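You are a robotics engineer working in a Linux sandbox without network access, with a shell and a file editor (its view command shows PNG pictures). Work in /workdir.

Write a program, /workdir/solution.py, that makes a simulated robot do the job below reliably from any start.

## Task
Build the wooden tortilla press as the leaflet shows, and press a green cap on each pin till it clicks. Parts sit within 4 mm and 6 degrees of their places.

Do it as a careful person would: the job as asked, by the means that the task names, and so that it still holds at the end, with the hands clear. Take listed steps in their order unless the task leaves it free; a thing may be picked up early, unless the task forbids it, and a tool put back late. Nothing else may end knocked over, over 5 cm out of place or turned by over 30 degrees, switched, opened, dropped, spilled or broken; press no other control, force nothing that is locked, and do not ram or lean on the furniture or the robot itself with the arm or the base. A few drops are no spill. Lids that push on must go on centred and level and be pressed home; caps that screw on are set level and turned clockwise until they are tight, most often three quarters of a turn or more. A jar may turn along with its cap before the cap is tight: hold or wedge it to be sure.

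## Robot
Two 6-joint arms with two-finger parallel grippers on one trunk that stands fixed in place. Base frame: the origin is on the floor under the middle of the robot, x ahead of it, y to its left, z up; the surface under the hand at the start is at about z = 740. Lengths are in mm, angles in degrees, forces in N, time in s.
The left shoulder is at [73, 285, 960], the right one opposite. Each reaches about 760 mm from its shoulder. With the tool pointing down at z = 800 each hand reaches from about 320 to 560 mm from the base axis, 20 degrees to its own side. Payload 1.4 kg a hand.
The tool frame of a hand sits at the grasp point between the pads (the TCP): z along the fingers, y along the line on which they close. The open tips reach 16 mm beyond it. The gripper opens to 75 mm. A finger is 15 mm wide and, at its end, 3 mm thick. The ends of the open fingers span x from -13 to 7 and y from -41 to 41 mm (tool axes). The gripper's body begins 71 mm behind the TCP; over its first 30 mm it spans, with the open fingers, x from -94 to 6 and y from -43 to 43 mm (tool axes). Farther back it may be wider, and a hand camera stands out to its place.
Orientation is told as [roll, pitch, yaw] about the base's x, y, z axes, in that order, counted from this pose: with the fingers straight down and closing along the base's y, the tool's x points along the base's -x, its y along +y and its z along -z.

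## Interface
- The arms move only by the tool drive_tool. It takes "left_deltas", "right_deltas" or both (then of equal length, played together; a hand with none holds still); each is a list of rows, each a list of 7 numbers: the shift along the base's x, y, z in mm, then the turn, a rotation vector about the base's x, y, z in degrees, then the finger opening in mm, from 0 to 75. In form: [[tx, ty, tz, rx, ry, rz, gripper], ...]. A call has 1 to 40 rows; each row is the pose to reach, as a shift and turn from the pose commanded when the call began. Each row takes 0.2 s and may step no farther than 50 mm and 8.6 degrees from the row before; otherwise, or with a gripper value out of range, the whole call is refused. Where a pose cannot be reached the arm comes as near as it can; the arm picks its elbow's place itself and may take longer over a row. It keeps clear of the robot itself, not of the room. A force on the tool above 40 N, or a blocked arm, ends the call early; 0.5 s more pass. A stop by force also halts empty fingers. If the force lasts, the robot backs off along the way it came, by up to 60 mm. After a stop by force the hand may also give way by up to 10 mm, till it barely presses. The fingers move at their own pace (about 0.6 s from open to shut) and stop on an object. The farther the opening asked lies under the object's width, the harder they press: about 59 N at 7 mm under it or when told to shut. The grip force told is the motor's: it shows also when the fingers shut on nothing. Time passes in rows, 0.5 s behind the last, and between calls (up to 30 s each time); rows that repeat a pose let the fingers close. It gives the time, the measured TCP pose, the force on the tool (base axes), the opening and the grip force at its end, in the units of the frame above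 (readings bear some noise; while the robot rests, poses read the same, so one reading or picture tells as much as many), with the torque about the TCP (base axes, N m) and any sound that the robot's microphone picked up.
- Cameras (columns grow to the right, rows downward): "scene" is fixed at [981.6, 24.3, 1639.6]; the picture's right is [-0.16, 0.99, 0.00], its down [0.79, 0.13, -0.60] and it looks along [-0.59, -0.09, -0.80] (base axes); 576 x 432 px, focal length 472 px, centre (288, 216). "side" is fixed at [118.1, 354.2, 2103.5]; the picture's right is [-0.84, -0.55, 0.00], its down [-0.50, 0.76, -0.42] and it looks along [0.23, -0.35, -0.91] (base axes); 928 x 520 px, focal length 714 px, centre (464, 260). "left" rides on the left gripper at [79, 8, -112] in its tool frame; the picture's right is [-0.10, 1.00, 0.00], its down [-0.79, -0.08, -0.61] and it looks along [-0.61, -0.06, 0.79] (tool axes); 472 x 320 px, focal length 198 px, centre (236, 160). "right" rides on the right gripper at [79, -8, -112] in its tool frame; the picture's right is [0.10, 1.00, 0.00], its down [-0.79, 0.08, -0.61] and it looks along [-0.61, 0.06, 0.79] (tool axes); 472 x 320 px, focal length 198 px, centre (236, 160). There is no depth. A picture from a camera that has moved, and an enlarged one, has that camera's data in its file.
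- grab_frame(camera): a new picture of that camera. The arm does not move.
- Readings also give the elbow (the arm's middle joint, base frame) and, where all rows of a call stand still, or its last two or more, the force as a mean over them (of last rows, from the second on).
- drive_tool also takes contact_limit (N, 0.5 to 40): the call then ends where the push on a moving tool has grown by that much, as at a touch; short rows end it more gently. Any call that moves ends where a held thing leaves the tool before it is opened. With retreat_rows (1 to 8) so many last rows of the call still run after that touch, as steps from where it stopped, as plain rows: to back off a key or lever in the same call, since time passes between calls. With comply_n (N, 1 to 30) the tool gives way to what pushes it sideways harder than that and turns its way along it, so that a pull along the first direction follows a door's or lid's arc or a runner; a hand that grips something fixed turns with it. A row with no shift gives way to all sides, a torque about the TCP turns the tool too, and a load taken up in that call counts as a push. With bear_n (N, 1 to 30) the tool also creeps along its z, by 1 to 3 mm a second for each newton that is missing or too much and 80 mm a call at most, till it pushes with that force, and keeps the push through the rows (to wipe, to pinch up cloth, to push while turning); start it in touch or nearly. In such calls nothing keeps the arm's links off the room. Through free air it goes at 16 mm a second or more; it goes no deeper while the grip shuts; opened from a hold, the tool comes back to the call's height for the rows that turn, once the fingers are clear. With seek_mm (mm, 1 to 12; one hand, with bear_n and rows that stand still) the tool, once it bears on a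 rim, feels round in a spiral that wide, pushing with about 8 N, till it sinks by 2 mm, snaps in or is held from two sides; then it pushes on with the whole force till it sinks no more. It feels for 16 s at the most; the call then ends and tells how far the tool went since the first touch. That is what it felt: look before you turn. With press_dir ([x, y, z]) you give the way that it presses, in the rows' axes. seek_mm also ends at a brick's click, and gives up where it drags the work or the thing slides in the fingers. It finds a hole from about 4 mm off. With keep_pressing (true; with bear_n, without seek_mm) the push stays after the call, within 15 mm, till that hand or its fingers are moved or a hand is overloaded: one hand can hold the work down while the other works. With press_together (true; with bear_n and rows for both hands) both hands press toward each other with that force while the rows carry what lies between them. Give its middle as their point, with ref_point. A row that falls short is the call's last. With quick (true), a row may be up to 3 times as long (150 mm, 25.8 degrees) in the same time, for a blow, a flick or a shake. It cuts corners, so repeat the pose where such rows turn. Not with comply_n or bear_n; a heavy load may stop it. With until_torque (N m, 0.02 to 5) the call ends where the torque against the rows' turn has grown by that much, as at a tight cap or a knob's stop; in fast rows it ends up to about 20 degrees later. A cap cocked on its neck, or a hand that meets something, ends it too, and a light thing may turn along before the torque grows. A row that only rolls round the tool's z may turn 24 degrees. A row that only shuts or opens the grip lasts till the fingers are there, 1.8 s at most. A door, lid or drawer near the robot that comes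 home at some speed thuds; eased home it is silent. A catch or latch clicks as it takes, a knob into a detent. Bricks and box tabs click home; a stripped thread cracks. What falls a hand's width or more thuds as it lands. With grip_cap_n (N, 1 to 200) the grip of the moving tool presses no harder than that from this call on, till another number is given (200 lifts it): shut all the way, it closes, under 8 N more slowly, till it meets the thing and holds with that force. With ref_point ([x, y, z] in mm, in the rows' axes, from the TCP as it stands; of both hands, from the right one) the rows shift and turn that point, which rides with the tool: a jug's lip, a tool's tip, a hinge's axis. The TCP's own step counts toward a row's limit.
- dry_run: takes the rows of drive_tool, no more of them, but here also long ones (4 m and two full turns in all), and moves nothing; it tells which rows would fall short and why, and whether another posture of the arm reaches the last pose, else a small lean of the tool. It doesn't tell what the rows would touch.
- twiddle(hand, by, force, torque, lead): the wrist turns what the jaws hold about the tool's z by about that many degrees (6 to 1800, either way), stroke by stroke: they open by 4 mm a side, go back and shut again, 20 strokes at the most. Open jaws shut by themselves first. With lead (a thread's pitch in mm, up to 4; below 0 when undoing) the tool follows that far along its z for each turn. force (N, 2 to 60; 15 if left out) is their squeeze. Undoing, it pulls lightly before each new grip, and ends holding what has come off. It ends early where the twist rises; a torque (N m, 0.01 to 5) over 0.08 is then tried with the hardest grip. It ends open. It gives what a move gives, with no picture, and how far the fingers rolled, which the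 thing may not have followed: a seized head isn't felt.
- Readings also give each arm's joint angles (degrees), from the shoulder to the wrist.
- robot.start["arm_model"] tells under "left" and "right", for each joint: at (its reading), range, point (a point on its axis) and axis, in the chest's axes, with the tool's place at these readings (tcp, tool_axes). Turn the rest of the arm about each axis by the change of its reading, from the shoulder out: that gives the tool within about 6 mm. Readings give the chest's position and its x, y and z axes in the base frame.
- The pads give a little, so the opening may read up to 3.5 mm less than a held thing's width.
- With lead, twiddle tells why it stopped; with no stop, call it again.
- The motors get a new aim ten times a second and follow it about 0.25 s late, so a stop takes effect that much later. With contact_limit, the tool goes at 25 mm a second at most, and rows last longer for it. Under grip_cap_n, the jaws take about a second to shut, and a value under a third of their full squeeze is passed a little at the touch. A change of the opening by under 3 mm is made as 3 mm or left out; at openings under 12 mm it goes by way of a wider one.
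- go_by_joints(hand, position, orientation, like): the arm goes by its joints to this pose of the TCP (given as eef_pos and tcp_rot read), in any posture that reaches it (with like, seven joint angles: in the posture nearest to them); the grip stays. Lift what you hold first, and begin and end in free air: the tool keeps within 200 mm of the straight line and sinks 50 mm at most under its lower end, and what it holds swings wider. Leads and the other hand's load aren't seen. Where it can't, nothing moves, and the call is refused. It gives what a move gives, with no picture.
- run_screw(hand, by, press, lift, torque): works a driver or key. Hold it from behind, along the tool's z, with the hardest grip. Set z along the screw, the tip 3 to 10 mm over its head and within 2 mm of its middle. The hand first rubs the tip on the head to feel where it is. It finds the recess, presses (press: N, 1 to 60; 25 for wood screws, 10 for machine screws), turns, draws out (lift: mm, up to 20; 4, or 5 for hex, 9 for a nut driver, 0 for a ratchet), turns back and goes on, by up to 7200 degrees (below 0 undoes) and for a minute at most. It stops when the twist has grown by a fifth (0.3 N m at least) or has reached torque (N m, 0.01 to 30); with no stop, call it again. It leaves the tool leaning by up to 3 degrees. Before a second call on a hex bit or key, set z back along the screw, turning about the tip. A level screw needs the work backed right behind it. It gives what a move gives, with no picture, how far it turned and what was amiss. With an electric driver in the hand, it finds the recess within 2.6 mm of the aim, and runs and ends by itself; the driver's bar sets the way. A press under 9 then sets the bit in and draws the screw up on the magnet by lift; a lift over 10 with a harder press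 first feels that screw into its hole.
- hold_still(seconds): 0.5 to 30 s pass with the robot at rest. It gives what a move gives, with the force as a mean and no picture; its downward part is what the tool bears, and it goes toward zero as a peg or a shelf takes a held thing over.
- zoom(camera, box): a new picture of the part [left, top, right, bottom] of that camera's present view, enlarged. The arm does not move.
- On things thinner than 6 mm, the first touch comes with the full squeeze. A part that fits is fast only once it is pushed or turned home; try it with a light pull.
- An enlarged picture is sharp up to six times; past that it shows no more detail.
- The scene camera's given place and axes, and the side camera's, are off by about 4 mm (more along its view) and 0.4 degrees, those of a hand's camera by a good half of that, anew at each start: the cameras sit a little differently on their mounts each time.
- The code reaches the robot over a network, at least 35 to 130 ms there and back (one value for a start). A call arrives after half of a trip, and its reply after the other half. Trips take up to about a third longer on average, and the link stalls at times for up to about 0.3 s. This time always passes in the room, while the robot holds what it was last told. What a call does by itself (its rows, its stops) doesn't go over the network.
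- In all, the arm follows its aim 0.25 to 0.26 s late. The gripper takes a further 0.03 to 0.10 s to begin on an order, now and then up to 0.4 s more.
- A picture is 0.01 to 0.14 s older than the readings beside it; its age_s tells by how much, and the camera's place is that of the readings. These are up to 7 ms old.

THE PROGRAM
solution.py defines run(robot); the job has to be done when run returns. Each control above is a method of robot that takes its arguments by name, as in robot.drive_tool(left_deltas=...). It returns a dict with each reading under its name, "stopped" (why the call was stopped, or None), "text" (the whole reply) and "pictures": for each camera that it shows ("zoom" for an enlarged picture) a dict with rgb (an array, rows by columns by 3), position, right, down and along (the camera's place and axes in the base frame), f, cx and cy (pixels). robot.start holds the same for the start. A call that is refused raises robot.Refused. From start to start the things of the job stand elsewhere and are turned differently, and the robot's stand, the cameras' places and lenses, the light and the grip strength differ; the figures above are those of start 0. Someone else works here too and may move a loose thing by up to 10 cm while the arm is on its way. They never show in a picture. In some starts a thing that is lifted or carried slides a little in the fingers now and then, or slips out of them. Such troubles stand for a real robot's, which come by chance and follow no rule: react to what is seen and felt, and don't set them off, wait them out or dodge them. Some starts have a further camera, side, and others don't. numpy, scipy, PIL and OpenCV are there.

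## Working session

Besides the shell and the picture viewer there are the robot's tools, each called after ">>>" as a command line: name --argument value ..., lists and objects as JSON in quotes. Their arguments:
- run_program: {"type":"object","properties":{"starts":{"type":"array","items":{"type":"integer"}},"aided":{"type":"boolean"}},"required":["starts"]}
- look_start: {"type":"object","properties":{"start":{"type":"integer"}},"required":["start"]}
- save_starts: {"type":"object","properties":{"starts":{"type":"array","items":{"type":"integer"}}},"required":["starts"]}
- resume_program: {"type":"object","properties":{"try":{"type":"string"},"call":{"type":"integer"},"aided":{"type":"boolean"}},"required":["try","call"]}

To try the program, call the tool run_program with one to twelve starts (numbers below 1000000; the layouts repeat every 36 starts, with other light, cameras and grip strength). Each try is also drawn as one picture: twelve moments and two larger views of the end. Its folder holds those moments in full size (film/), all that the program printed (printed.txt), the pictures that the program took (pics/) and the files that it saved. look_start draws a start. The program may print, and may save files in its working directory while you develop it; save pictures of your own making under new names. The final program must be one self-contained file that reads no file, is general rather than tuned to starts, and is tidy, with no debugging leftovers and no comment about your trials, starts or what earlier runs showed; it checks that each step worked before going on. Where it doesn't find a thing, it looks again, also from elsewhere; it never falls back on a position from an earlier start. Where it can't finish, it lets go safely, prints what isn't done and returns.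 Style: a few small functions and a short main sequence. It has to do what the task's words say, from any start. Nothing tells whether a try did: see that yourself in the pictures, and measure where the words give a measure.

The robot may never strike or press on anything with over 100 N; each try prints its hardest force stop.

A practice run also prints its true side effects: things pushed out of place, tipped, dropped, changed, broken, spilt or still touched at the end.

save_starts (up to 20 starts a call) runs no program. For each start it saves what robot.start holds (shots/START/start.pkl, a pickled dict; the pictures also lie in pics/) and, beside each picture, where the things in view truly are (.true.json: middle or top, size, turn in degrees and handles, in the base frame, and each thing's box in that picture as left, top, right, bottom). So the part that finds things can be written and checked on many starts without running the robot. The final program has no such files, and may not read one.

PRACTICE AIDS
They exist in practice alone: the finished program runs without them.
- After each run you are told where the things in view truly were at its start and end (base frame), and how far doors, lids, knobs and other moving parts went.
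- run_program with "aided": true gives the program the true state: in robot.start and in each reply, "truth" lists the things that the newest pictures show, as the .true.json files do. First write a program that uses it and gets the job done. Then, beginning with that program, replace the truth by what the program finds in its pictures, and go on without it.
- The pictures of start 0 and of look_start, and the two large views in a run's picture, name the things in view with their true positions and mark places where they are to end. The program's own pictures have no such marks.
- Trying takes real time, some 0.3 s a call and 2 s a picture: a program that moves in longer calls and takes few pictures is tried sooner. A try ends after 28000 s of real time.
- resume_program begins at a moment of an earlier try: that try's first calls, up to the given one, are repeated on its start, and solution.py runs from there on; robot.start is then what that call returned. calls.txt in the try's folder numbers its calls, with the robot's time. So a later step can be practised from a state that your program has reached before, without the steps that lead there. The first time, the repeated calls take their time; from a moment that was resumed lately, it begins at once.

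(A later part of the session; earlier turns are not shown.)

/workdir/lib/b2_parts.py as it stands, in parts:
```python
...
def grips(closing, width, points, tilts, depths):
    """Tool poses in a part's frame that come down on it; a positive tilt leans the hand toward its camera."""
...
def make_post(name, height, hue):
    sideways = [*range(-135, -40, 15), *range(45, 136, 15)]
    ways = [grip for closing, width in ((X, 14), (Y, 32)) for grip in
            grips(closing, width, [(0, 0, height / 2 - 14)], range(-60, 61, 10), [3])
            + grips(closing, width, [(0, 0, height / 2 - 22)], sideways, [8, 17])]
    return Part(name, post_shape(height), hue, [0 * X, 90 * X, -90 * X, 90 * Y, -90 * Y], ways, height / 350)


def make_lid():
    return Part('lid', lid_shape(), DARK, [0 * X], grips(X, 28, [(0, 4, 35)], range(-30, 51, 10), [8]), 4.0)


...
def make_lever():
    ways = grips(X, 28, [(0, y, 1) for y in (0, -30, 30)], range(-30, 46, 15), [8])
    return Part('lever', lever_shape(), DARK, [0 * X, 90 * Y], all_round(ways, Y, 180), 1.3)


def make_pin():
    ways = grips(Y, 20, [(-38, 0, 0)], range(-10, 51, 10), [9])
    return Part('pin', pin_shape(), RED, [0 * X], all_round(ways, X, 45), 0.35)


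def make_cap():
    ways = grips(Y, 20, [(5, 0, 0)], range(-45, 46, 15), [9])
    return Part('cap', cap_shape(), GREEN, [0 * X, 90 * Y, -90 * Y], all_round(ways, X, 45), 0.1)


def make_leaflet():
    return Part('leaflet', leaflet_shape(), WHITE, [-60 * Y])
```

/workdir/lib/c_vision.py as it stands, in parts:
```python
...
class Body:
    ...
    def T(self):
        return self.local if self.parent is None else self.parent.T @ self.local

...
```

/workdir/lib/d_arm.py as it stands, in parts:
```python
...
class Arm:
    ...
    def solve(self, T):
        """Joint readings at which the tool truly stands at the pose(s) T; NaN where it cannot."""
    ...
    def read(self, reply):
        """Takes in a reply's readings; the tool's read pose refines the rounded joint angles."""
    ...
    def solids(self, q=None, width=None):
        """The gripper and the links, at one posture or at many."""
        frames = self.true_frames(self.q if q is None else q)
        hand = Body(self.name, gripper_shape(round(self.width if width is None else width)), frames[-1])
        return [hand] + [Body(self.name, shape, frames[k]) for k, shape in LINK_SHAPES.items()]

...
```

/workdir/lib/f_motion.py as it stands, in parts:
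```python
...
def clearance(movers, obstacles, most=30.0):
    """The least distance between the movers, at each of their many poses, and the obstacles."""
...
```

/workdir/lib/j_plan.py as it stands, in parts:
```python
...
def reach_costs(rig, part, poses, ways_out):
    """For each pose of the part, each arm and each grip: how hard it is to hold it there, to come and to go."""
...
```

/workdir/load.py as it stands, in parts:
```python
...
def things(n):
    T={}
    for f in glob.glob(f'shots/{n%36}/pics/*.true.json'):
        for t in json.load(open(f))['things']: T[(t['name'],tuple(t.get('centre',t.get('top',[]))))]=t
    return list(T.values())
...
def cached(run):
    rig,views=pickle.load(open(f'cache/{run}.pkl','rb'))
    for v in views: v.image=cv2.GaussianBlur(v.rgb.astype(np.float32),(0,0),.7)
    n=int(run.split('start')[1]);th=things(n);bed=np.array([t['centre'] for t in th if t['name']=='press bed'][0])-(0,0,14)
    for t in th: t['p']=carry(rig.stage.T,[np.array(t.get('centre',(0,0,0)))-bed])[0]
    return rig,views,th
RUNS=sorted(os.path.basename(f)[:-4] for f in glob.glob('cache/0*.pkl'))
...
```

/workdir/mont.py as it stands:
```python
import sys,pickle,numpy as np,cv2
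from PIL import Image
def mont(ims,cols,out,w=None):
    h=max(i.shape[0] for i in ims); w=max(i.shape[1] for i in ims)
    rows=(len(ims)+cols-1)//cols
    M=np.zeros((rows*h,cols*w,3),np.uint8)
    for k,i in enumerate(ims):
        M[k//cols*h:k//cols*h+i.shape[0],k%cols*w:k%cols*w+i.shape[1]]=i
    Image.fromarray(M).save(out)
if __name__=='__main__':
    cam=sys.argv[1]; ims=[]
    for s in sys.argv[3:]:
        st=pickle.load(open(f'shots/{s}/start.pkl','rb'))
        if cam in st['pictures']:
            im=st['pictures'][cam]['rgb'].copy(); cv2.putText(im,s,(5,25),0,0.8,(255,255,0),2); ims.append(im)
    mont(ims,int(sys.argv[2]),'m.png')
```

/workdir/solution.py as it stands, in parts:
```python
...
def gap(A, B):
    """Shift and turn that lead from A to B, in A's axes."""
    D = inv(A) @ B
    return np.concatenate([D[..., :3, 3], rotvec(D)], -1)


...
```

View /workdir/start0/pics/000_scene.png

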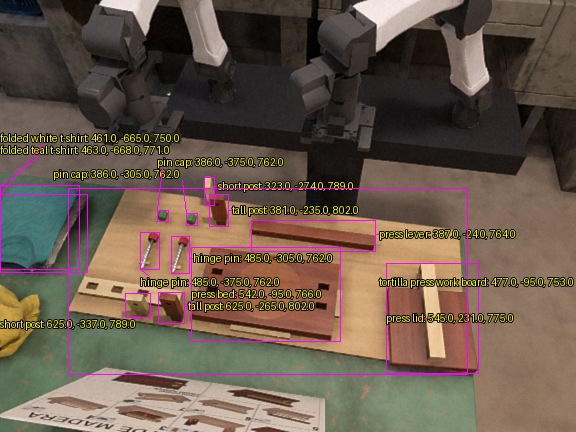

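View /workdir/start0/pics/000_side.png

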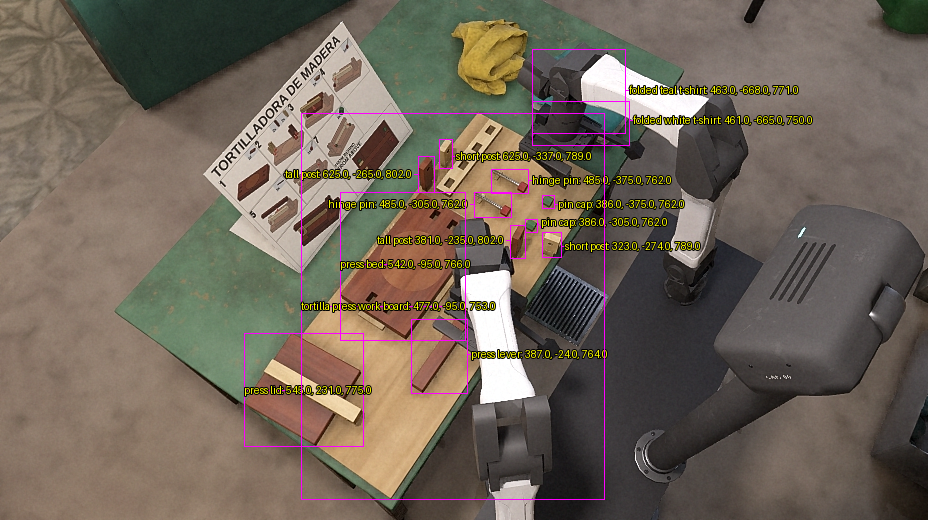

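```bash
cd /workdir; cat > t12.py <<'EOF'
exec(open('load.py').read())
run=sys.argv[1]
rig,views,th=cached(run);S,L=pickle.load(open(f'cache/w{run}.pkl','rb'))
rig.parts=P=[make_leaflet(),make_lid(),make_lever(),make_pin(),make_pin(),make_cap(),make_cap()]+[make_post(*a) for a in [('tall',99.8,DARK)]*2+[('short',74.6,LIGHT)]*2]
for p,l in zip(P,L): p.local=l
print(S[:3,3])
for i in map(int,sys.argv[2:]):
    p=P[i];print(p.name,gap(S,p.T))
    c=reach_costs(rig,p,p.T[None],LIFT[None])[0]
    for side,arm in enumerate(rig.arms):
        ks=np.flatnonzero(np.isfinite(c[side]));print(' ',arm.name,len(ks),'of',len(p.grips))
        for k in ks[:14]:
            tool=p.T@p.grips[k];out=[]
            wide=arm.solids(arm.solve(np.array([tool])),p.widths[k]+SLACK)
            for t in rig.things():
                if t is not p:
                    d=[round(float(clearance([w],[t])[0]),1) for w in wide]
                    if min(d)<5: out.append((t.name,d))
            print('   ',k,tool[:3,2],tool[:3,1],round(c[side,k],2),out)
EOF
python3 t12.py 015_start40 3 5 2
```

```text
[495.82 153.01 752.  ]
pin [ -57.18 -210.15    9.65   -0.75    0.84    0.03]
  left 13 of 112
    1 [-0.01 -0.01 -1.  ] [-0.    1.   -0.01] 1.55 [('stage', [1.8, 30.0, 30.0, 30.0, 30.0])]
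    2 [ 0.16 -0.01 -0.99] [-0.    1.   -0.01] 0.19 [('stage', [0.4, 30.0, 30.0, 30.0, 30.0])]
    3 [ 0.33 -0.01 -0.94] [-0.    1.   -0.01] 0.05 [('stage', [-0.9, 30.0, 30.0, 30.0, 30.0])]
    4 [ 0.49 -0.01 -0.87] [-0.    1.   -0.01] 0.02 [('stage', [-2.0, 30.0, 30.0, 30.0, 30.0])]
    5 [ 0.63 -0.01 -0.78] [-0.    1.   -0.01] 0.02 [('stage', [-2.6, 30.0, 30.0, 30.0, 26.2])]
    6 [ 0.76 -0.01 -0.65] [-0.    1.   -0.01] 0.03 [('stage', [-2.9, 30.0, 30.0, 30.0, 12.0])]
    98 [-0.18 -0.71 -0.68] [-0.01  0.7  -0.72] 0.06 [('table', [1.0, 30.0, 30.0, 30.0, 30.0]), ('stage', [-11.8, 30.0, 30.0, 30.0, 30.0])]
    99 [-0.01 -0.72 -0.7 ] [-0.01  0.7  -0.72] 0.02 [('table', [1.8, 30.0, 30.0, 30.0, 30.0]), ('stage', [-9.7, 30.0, 30.0, 30.0, 30.0])]
    100 [ 0.16 -0.71 -0.69] [-0.01  0.7  -0.72] 0.02 [('table', [0.9, 30.0, 30.0, 30.0, 30.0]), ('stage', [-5.8, 30.0, 30.0, 30.0, 30.0])]
    101 [ 0.33 -0.67 -0.66] [-0.01  0.7  -0.72] 0.02 [('table', [-0.1, 30.0, 30.0, 30.0, 30.0]), ('stage', [-5.9, 30.0, 30.0, 30.0, 30.0])]
    102 [ 0.49 -0.62 -0.61] [-0.01  0.7  -0.72] 0.05 [('table', [-0.8, 30.0, 30.0, 30.0, 30.0]), ('stage', [-5.9, 30.0, 30.0, 30.0, 26.2])]
    103 [ 0.63 -0.55 -0.54] [-0.01  0.7  -0.72] 0.1 [('table', [-1.3, 30.0, 30.0, 30.0, 19.9]), ('stage', [-6.0, 30.0, 30.0, 30.0, 12.1])]
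    104 [ 0.76 -0.46 -0.46] [-0.01  0.7  -0.72] 0.21 [('table', [-1.5, 30.0, 30.0, 30.0, 1.3]), ('stage', [-5.9, 30.0, 30.0, 30.0, 4.5]), ('short', [30.0, 30.0, 30.0, -5.9, 30.0])]
  right 17 of 112
    0 [-0.19 -0.01 -0.98] [-0.    1.   -0.01] 0.57 [('stage', [0.7, 30.0, 30.0, 30.0, 30.0])]
    1 [-0.01 -0.01 -1.  ] [-0.    1.   -0.01] 0.12 [('stage', [1.8, 30.0, 30.0, 30.0, 30.0])]
    2 [ 0.16 -0.01 -0.99] [-0.    1.   -0.01] 0.03 [('stage', [0.4, 30.0, 30.0, 30.0, 30.0])]
    3 [ 0.33 -0.01 -0.94] [-0.    1.   -0.01] 0.01 [('stage', [-0.9, 30.0, 30.0, 30.0, 30.0])]
    4 [ 0.49 -0.01 -0.87] [-0.    1.   -0.01] 0.01 [('stage', [-1.9, 30.0, 30.0, 30.0, 30.0])]
    5 [ 0.63 -0.01 -0.78] [-0.    1.   -0.01] 0.02 [('stage', [-2.6, 30.0, 30.0, 30.0, 26.3])]
    6 [ 0.76 -0.01 -0.65] [-0.    1.   -0.01] 0.05 [('stage', [-2.9, 30.0, 30.0, 30.0, 12.0])]
    14 [-0.18  0.69 -0.7 ] [0.01 0.72 0.7 ] 0.06 [('table', [1.3, 30.0, 30.0, 30.0, 30.0]), ('stage', [-6.0, 30.0, 30.0, 30.0, 30.0]), ('pin', [-0.8, 30.0, 30.0, 30.0, 30.0]), ('tall', [30.0, 30.0, 17.6, -3.8, 30.0])]
    15 [-0.01  0.7  -0.72] [0.01 0.72 0.7 ] 0.03 [('table', [2.0, 30.0, 30.0, 30.0, 30.0]), ('stage', [-5.9, 30.0, 30.0, 30.0, 30.0]), ('pin', [-0.0, 30.0, 30.0, 30.0, 30.0]), ('tall', [30.0, 30.0, 30.0, -2.1, 30.0])]
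    16 [ 0.16  0.69 -0.71] [0.01 0.72 0.7 ] 0.03 [('table', [1.1, 30.0, 30.0, 30.0, 30.0]), ('stage', [-6.0, 30.0, 30.0, 30.0, 30.0]), ('pin', [-1.3, 30.0, 30.0, 30.0, 30.0]), ('tall', [30.0, 30.0, 30.0, 3.2, 30.0])]
    17 [ 0.33  0.66 -0.68] [0.01 0.72 0.7 ] 0.05 [('table', [0.1, 30.0, 30.0, 30.0, 30.0]), ('stage', [-5.7, 30.0, 30.0, 30.0, 30.0]), ('pin', [-1.6, 30.0, 30.0, 30.0, 30.0])]
    18 [ 0.49  0.6  -0.63] [0.01 0.72 0.7 ] 0.14 [('table', [-0.6, 30.0, 30.0, 30.0, 30.0]), ('stage', [-5.6, 30.0, 30.0, 30.0, 27.4]), ('pin', [1.4, 30.0, 30.0, 30.0, 30.0]), ('cap', [3.2, 30.0, 30.0, 30.0, 30.0])]
    19 [ 0.63  0.53 -0.56] [0.01 0.72 0.7 ] 0.36 [('table', [-1.1, 30.0, 30.0, 30.0, 20.6]), ('stage', [-5.7, 30.0, 30.0, 30.0, 12.9]), ('pin', [2.4, 30.0, 30.0, 30.0, 30.0]), ('cap', [-3.7, 30.0, 30.0, 29.3, 30.0])]
    20 [ 0.76  0.45 -0.47] [0.01 0.72 0.7 ] 1.1 [('table', [-1.3, 30.0, 30.0, 30.0, 1.4]), ('stage', [-6.0, 30.0, 30.0, 30.0, 5.0]), ('pin', [4.2, 30.0, 30.0, 30.0, 30.0]), ('cap', [-4.7, 30.0, 30.0, 30.0, 29.5])]
cap [-155.9  -210.19   10.33   -0.8     1.29   -0.  ]
  left 9 of 112
    3 [-0.02 -0.01 -1.  ] [ 0.    1.   -0.01] 0.26 [('stage', [1.7, 30.0, 30.0, 30.0, 30.0])]
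    4 [ 0.24 -0.01 -0.97] [ 0.    1.   -0.01] 0.05 [('stage', [-0.3, 30.0, 30.0, 30.0, 30.0])]
    5 [ 0.48 -0.01 -0.88] [ 0.    1.   -0.01] 0.02 [('stage', [-1.9, 30.0, 30.0, 30.0, 30.0])]
    6 [ 0.69 -0.01 -0.72] [ 0.    1.   -0.01] 0.03 [('stage', [-2.8, 30.0, 30.0, 30.0, 30.0])]
    100 [-0.27 -0.69 -0.67] [-0.02  0.7  -0.72] 0.06 [('table', [0.7, 30.0, 30.0, 30.0, 30.0]), ('stage', [-10.5, 30.0, 30.0, 30.0, 30.0])]
    101 [-0.02 -0.72 -0.7 ] [-0.02  0.7  -0.72] 0.02 [('table', [1.7, 30.0, 30.0, 30.0, 30.0]), ('stage', [-10.5, 30.0, 30.0, 30.0, 30.0])]
    102 [ 0.24 -0.69 -0.68] [-0.02  0.7  -0.72] 0.04 [('table', [0.4, 30.0, 30.0, 30.0, 30.0]), ('stage', [-6.0, 30.0, 30.0, 30.0, 30.0])]
    103 [ 0.49 -0.62 -0.61] [-0.02  0.7  -0.72] 0.11 [('table', [-0.8, 30.0, 30.0, 30.0, 30.0]), ('stage', [-6.0, 30.0, 30.0, 30.0, 30.0])]
    104 [ 0.7  -0.51 -0.51] [-0.02  0.7  -0.72] 0.27 [('table', [-1.4, 30.0, 30.0, 30.0, 25.6]), ('stage', [-6.0, 30.0, 30.0, 30.0, 30.0]), ('short', [30.0, 30.0, 30.0, 2.1, 30.0])]
  right 12 of 112
    2 [-0.28 -0.01 -0.96] [ 0.    1.   -0.01] 0.37 [('stage', [0.2, 30.0, 30.0, 30.0, 30.0])]
    3 [-0.02 -0.01 -1.  ] [ 0.    1.   -0.01] 0.06 [('stage', [1.8, 30.0, 30.0, 30.0, 30.0])]
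    4 [ 0.24 -0.01 -0.97] [ 0.    1.   -0.01] 0.02 [('stage', [-0.2, 30.0, 30.0, 30.0, 30.0])]
    5 [ 0.48 -0.01 -0.88] [ 0.    1.   -0.01] 0.02 [('stage', [-1.9, 30.0, 30.0, 30.0, 30.0])]
    6 [ 0.69 -0.01 -0.72] [ 0.    1.   -0.01] 0.06 [('stage', [-2.8, 30.0, 30.0, 30.0, 30.0])]
    16 [-0.27  0.67 -0.69] [0.02 0.72 0.7 ] 0.06 [('table', [0.9, 30.0, 30.0, 30.0, 30.0]), ('stage', [-5.9, 30.0, 30.0, 30.0, 30.0]), ('pin', [-3.8, 30.0, 30.0, 30.0, 30.0]), ('cap', [-0.8, 30.0, 30.0, 30.0, 30.0])]
    17 [-0.02  0.7  -0.72] [0.02 0.72 0.7 ] 0.04 [('table', [2.0, 30.0, 30.0, 30.0, 30.0]), ('stage', [-6.0, 30.0, 30.0, 30.0, 30.0]), ('pin', [-0.8, 30.0, 30.0, 30.0, 30.0]), ('cap', [-0.0, 30.0, 30.0, 30.0, 30.0])]
    18 [ 0.24  0.67 -0.7 ] [0.02 0.72 0.7 ] 0.1 [('table', [0.7, 30.0, 30.0, 30.0, 30.0]), ('stage', [-5.7, 30.0, 30.0, 30.0, 30.0]), ('cap', [-1.6, 30.0, 30.0, 30.0, 30.0])]
    19 [ 0.49  0.6  -0.63] [0.02 0.72 0.7 ] 0.41 [('table', [-0.6, 30.0, 30.0, 30.0, 30.0]), ('stage', [-5.5, 30.0, 30.0, 30.0, 30.0]), ('cap', [-0.8, 30.0, 30.0, 30.0, 30.0])]
    20 [ 0.7   0.49 -0.52] [0.02 0.72 0.7 ] 1.65 [('table', [-1.2, 30.0, 30.0, 30.0, 26.4]), ('stage', [-5.8, 30.0, 30.0, 30.0, 30.0]), ('cap', [0.3, 30.0, 30.0, 30.0, 30.0])]
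    103 [ 0.49 -0.62 -0.61] [-0.02  0.7  -0.72] 0.74 [('table', [-0.7, 30.0, 30.0, 30.0, 30.0]), ('stage', [-5.9, 30.0, 30.0, 30.0, 30.0])]
    104 [ 0.7  -0.51 -0.51] [-0.02  0.7  -0.72] 0.25 [('table', [-1.3, 30.0, 30.0, 30.0, 25.7]), ('stage', [-5.9, 30.0, 30.0, 30.0, 30.0]), ('short', [30.0, 30.0, 30.0, -3.1, 30.0])]
lever [-155.09   71.5    12.14    0.07 -179.71   -0.01]
  left 29 of 72
    36 [-0.    0.5  -0.87] [ 1.    0.   -0.01] 0.1 [('stage', [1.6, 30.0, 30.0, 30.0, 30.0]), ('short', [2.8, 30.0, 30.0, 30.0, 30.0])]
    37 [-0.01  0.26 -0.97] [ 1.    0.   -0.01] 0.05 [('stage', [2.4, 30.0, 30.0, 30.0, 30.0])]
    38 [-0.01  0.   -1.  ] [ 1.    0.   -0.01] 0.06 [('stage', [4.0, 30.0, 30.0, 30.0, 30.0])]
    39 [-0.   -0.26 -0.97] [ 1.    0.   -0.01] 0.1 [('stage', [1.7, 30.0, 30.0, 30.0, 30.0])]
    40 [-0.   -0.5  -0.87] [ 1.    0.   -0.01] 0.21 [('stage', [0.2, 30.0, 30.0, 30.0, 30.0])]
    41 [-0.   -0.71 -0.71] [ 1.    0.   -0.01] 0.65 [('stage', [-0.5, 30.0, 30.0, 30.0, 13.0])]
    42 [-0.    0.5  -0.87] [ 1.    0.   -0.01] 0.14 [('stage', [1.6, 30.0, 30.0, 30.0, 30.0]), ('short', [4.2, 30.0, 30.0, 30.0, 30.0])]
    43 [-0.01  0.26 -0.97] [ 1.    0.   -0.01] 0.06 [('stage', [2.4, 30.0, 30.0, 30.0, 30.0]), ('short', [2.7, 30.0, 30.0, 30.0, 30.0])]
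    44 [-0.01  0.   -1.  ] [ 1.    0.   -0.01] 0.04 [('stage', [4.0, 30.0, 30.0, 30.0, 30.0])]
    45 [-0.   -0.26 -0.97] [ 1.    0.   -0.01] 0.07 [('stage', [1.7, 30.0, 30.0, 30.0, 30.0])]
    46 [-0.   -0.5  -0.87] [ 1.    0.   -0.01] 0.13 [('stage', [0.2, 30.0, 30.0, 30.0, 30.0])]
    47 [-0.   -0.71 -0.71] [ 1.    0.   -0.01] 0.32 [('stage', [-0.5, 30.0, 30.0, 30.0, 13.0])]
    48 [-0.    0.5  -0.87] [ 1.    0.   -0.01] 0.07 [('stage', [1.6, 30.0, 30.0, 30.0, 30.0])]
    49 [-0.01  0.26 -0.97] [ 1.    0.   -0.01] 0.06 [('stage', [2.4, 30.0, 30.0, 30.0, 30.0])]
  right 5 of 72
    58 [-0.    0.5  -0.87] [-1.   -0.    0.01] 0.35 [('stage', [0.2, 30.0, 30.0, 30.0, 30.0])]
    59 [-0.    0.71 -0.71] [-1.   -0.    0.01] 0.02 [('stage', [-0.5, 30.0, 30.0, 30.0, 13.0])]
    64 [-0.    0.5  -0.87] [-1.   -0.    0.01] 0.08 [('stage', [0.2, 30.0, 30.0, 30.0, 30.0])]
    65 [-0.    0.71 -0.71] [-1.   -0.    0.01] 0.01 [('stage', [-0.5, 30.0, 30.0, 30.0, 13.0]), ('short', [4.2, 30.0, 30.0, 23.8, 30.0])]
    71 [-0.    0.71 -0.71] [-1.   -0.    0.01] 0.05 [('stage', [-0.5, 30.0, 30.0, 30.0, 13.0])]
```

```bash
cd /workdir; python3 - <<'EOF'
exec(open('load.py').read())
print(things(5)[0])
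for n in range(18):
    th=things(n);bed=np.array([t['centre'] for t in th if t['name']=='press bed'][0])
    out=[]
    for t in th:
        if any(k in t['name'] for k in('post','lid','lever')):
            c=np.array(t.get('centre',t.get('top')));out.append(f"{t['name'].replace('press ','').replace(' post','')}({c[0]:.0f},{c[1]:.0f},{c[2]:.0f}|{t.get('turn',t.get('turn_deg','?'))})")
    print(n,bed[:2].round(),' '.join(sorted(out)))
EOF
```

```text
{'name': 'short post', 'centre': [507.0, -373.0, 789.0], 'size': [32.0, 14.0, 75.0], 'yaw': 159.0, 'tilt': 0, 'foot_top_z': [752.0, 827.0], 'box': [71, 176, 98, 206]}
0 [542. -95.] lever(387,-24,764|?) lid(545,231,775|?) short(323,-274,789|?) short(625,-337,789|?) tall(381,-235,802|?) tall(625,-265,802|?)
1 [492.  55.] lever(337,126,764|?) lid(532,345,775|?) short(354,-271,789|?) short(486,-121,789|?) tall(437,-303,802|?) tall(498,-361,790|?)
2 [492. -45.] lever(313,11,764|?) lid(534,242,775|?) short(404,-429,789|?) short(586,-381,789|?) tall(364,-212,802|?) tall(368,-366,802|?)
3 [542. -95.] lever(342,18,764|?) lid(570,186,775|?) short(399,-206,789|?) short(447,-486,789|?) tall(385,-450,802|?) tall(576,-546,767|?)
4 [492. 155.] lever(337,227,764|?) lid(477,441,775|?) short(266,117,789|?) short(453,-222,789|?) tall(413,-237,802|?) tall(606,5,790|?)
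5 [542.   5.] lever(348,-4,764|?) lid(597,281,775|?) short(444,-377,789|?) short(507,-373,789|?) tall(343,-320,802|?) tall(710,-242,747|?)
6 [442. -45.] lever(297,-55,764|?) lid(476,237,775|?) short(365,-460,777|?) short(461,-460,777|?) tall(225,-320,802|?) tall(329,-363,802|?)
7 [542.  55.] lever(378,210,764|?) lid(529,288,775|?) short(323,-267,789|?) short(659,-221,747|?) tall(468,-283,802|?) tall(629,-285,802|?)
8 [492. -45.] lever(317,171,764|?) lid(538,251,775|?) short(396,-213,789|?) short(475,-434,789|?) tall(418,-441,802|?) tall(562,-462,790|?)
9 [442. 205.] lever(275,372,764|?) lid(465,493,775|?) short(298,119,789|?) short(560,160,777|?) tall(460,-214,790|?) tall(520,-270,749|?)
10 [442.   5.] lever(260,-12,764|?) lid(396,283,775|?) short(397,-374,789|?) short(441,-379,789|?) tall(561,-403,790|?) tall(579,-247,756|?)
11 [542. -95.] lever(391,92,764|?) lid(570,212,775|?) short(339,-207,789|?) short(695,-513,747|?) tall(347,-300,802|?) tall(655,-299,790|?)
12 [492. -45.] lever(314,47,764|?) lid(491,237,775|?) short(339,-207,789|?) short(633,-260,747|?) tall(606,-463,790|?) tall(607,-23,790|?)
13 [492. 155.] lever(279,283,764|?) lid(529,434,775|?) short(291,108,789|?) short(333,-228,789|?) tall(281,-170,802|?) tall(379,146,802|?)
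14 [492. -45.] lever(337,27,764|?) lid(520,203,775|?) short(377,-216,789|?) short(632,-393,747|?) tall(272,-253,802|?) tall(585,-347,802|?)
15 [492. -45.] lever(302,120,764|?) lid(494,267,775|?) short(409,-422,789|?) short(587,-440,789|?) tall(292,-200,802|?) tall(655,-343,747|?)
16 [492.  55.] lever(316,76,764|?) lid(409,341,775|?) short(489,-297,789|?) short(581,-225,789|?) tall(311,-294,802|?) tall(495,-338,802|?)
17 [542.   5.] lever(333,110,764|?) lid(581,273,775|?) short(426,-310,789|?) short(723,-371,756|?) tall(478,-365,802|?) tall(526,-323,802|?)
```

```bash
cd /workdir; python3 - <<'EOF'
exec(open('load.py').read())
for n in range(18):
    th=things(n);bed=np.array([t['centre'] for t in th if t['name']=='press bed'][0])
    for t in th:
        if 'post' in t['name'] and (t['tilt'] or t['centre'][0]>600 or t['centre'][0]<300): print(n,bed[:2],t['name'],t['centre'],t['size'],t['yaw'],t['tilt'],t['foot_top_z'],'r=',round(np.hypot(t['centre'][0]-60,t['centre'][1]+300)),'bearing',round(np.degrees(np.arctan2(t['centre'][1]+300,t['centre'][0]-60))))
EOF
for r in $(ls cache/w*.pkl); do echo $r; done; python3 - <<'EOF'
exec(open('/workdir/load.py').read())
for run in RUNS:
    S,L=pickle.load(open(f'cache/w{run}.pkl','rb'))
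    for l in L[7:]:
        if l is not None and l[2,2]<.9: print(run,l[:3,3],'axis',l[:3,2],'x',l[:3,0])
EOF
```

```text
0 [542. -95.] short post [625.0, -337.0, 789.0] [32.0, 14.0, 75.0] -86.0 0 [752.0, 827.0] r= 566 bearing -4
0 [542. -95.] tall post [625.0, -265.0, 802.0] [32.0, 14.0, 100.0] 90.0 0 [752.0, 852.0] r= 566 bearing 4
3 [542. -95.] tall post [576.0, -546.0, 767.0] [32.0, 14.0, 100.0] -42.0 64 [739.0, 796.0] r= 572 bearing -25
4 [492. 155.] short post [266.0, 117.0, 789.0] [32.0, 14.0, 75.0] 48.0 0 [752.0, 827.0] r= 465 bearing 64
4 [492. 155.] tall post [606.0, 5.0, 790.0] [32.0, 14.0, 100.0] 2.0 0 [740.0, 840.0] r= 625 bearing 29
5 [542.   5.] tall post [710.0, -242.0, 747.0] [32.0, 14.0, 100.0] -63.0 90 [740.0, 754.0] r= 653 bearing 5
6 [442. -45.] tall post [225.0, -320.0, 802.0] [32.0, 14.0, 100.0] -143.0 0 [752.0, 852.0] r= 166 bearing -7
7 [542.  55.] short post [659.0, -221.0, 747.0] [32.0, 14.0, 75.0] 3.0 90 [740.0, 754.0] r= 604 bearing 8
7 [542.  55.] tall post [629.0, -285.0, 802.0] [32.0, 14.0, 100.0] -88.0 0 [752.0, 852.0] r= 569 bearing 2
9 [442. 205.] short post [298.0, 119.0, 789.0] [32.0, 14.0, 75.0] 20.0 0 [752.0, 827.0] r= 482 bearing 60
9 [442. 205.] tall post [520.0, -270.0, 749.0] [32.0, 14.0, 100.0] -14.0 90 [740.0, 759.0] r= 461 bearing 4
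10 [442.   5.] tall post [579.0, -247.0, 756.0] [32.0, 14.0, 100.0] -106.0 90 [740.0, 772.0] r= 522 bearing 6
11 [542. -95.] short post [695.0, -513.0, 747.0] [32.0, 14.0, 75.0] -141.0 90 [740.0, 754.0] r= 670 bearing -19
11 [542. -95.] tall post [655.0, -299.0, 790.0] [32.0, 14.0, 100.0] -130.0 0 [740.0, 840.0] r= 595 bearing 0
12 [492. -45.] short post [633.0, -260.0, 747.0] [32.0, 14.0, 75.0] 75.0 90 [740.0, 754.0] r= 574 bearing 4
12 [492. -45.] tall post [607.0, -23.0, 790.0] [32.0, 14.0, 100.0] -58.0 0 [740.0, 840.0] r= 613 bearing 27
12 [492. -45.] tall post [606.0, -463.0, 790.0] [32.0, 14.0, 100.0] -31.0 0 [740.0, 840.0] r= 570 bearing -17
13 [492. 155.] short post [291.0, 108.0, 789.0] [32.0, 14.0, 75.0] -151.0 0 [752.0, 827.0] r= 469 bearing 60
13 [492. 155.] tall post [281.0, -170.0, 802.0] [32.0, 14.0, 100.0] -97.0 0 [752.0, 852.0] r= 256 bearing 30
14 [492. -45.] short post [632.0, -393.0, 747.0] [32.0, 14.0, 75.0] -70.0 90 [740.0, 754.0] r= 580 bearing -9
14 [492. -45.] tall post [272.0, -253.0, 802.0] [32.0, 14.0, 100.0] 51.0 0 [752.0, 852.0] r= 217 bearing 13
15 [492. -45.] tall post [655.0, -343.0, 747.0] [32.0, 14.0, 100.0] -87.0 90 [740.0, 754.0] r= 597 bearing -4
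15 [492. -45.] tall post [292.0, -200.0, 802.0] [32.0, 14.0, 100.0] -121.0 0 [752.0, 852.0] r= 253 bearing 23
17 [542.   5.] short post [723.0, -371.0, 756.0] [32.0, 14.0, 75.0] 166.0 90 [740.0, 772.0] r= 667 bearing -6
cache/w015_start38.pkl
cache/w015_start40.pkl
cache/w015_start42.pkl
cache/w015_start43.pkl
cache/w015_start45.pkl
cache/w015_start47.pkl
cache/w015_start75.pkl
cache/w015_start77.pkl
015_start43 [ 660.4  -219.29  746.22] axis [ 0.04 -1.    0.03] x [-0.01  0.03  1.  ]
015_start45 [ 522.45 -268.45  749.45] axis [-0.24 -0.97  0.  ] x [-0.17  0.04  0.99]
015_start47 [ 700.27 -509.32  746.99] axis [ 0.63 -0.78  0.02] x [ 0.02 -0.   -1.  ]
015_start75 [ 568.25 -544.78  767.26] axis [-0.6  -0.66  0.45] x [0.29 0.35 0.89]
015_start77 [ 709.56 -244.43  746.73] axis [0.89 0.45 0.  ] x [ 0.01 -0.01 -1.  ]
```

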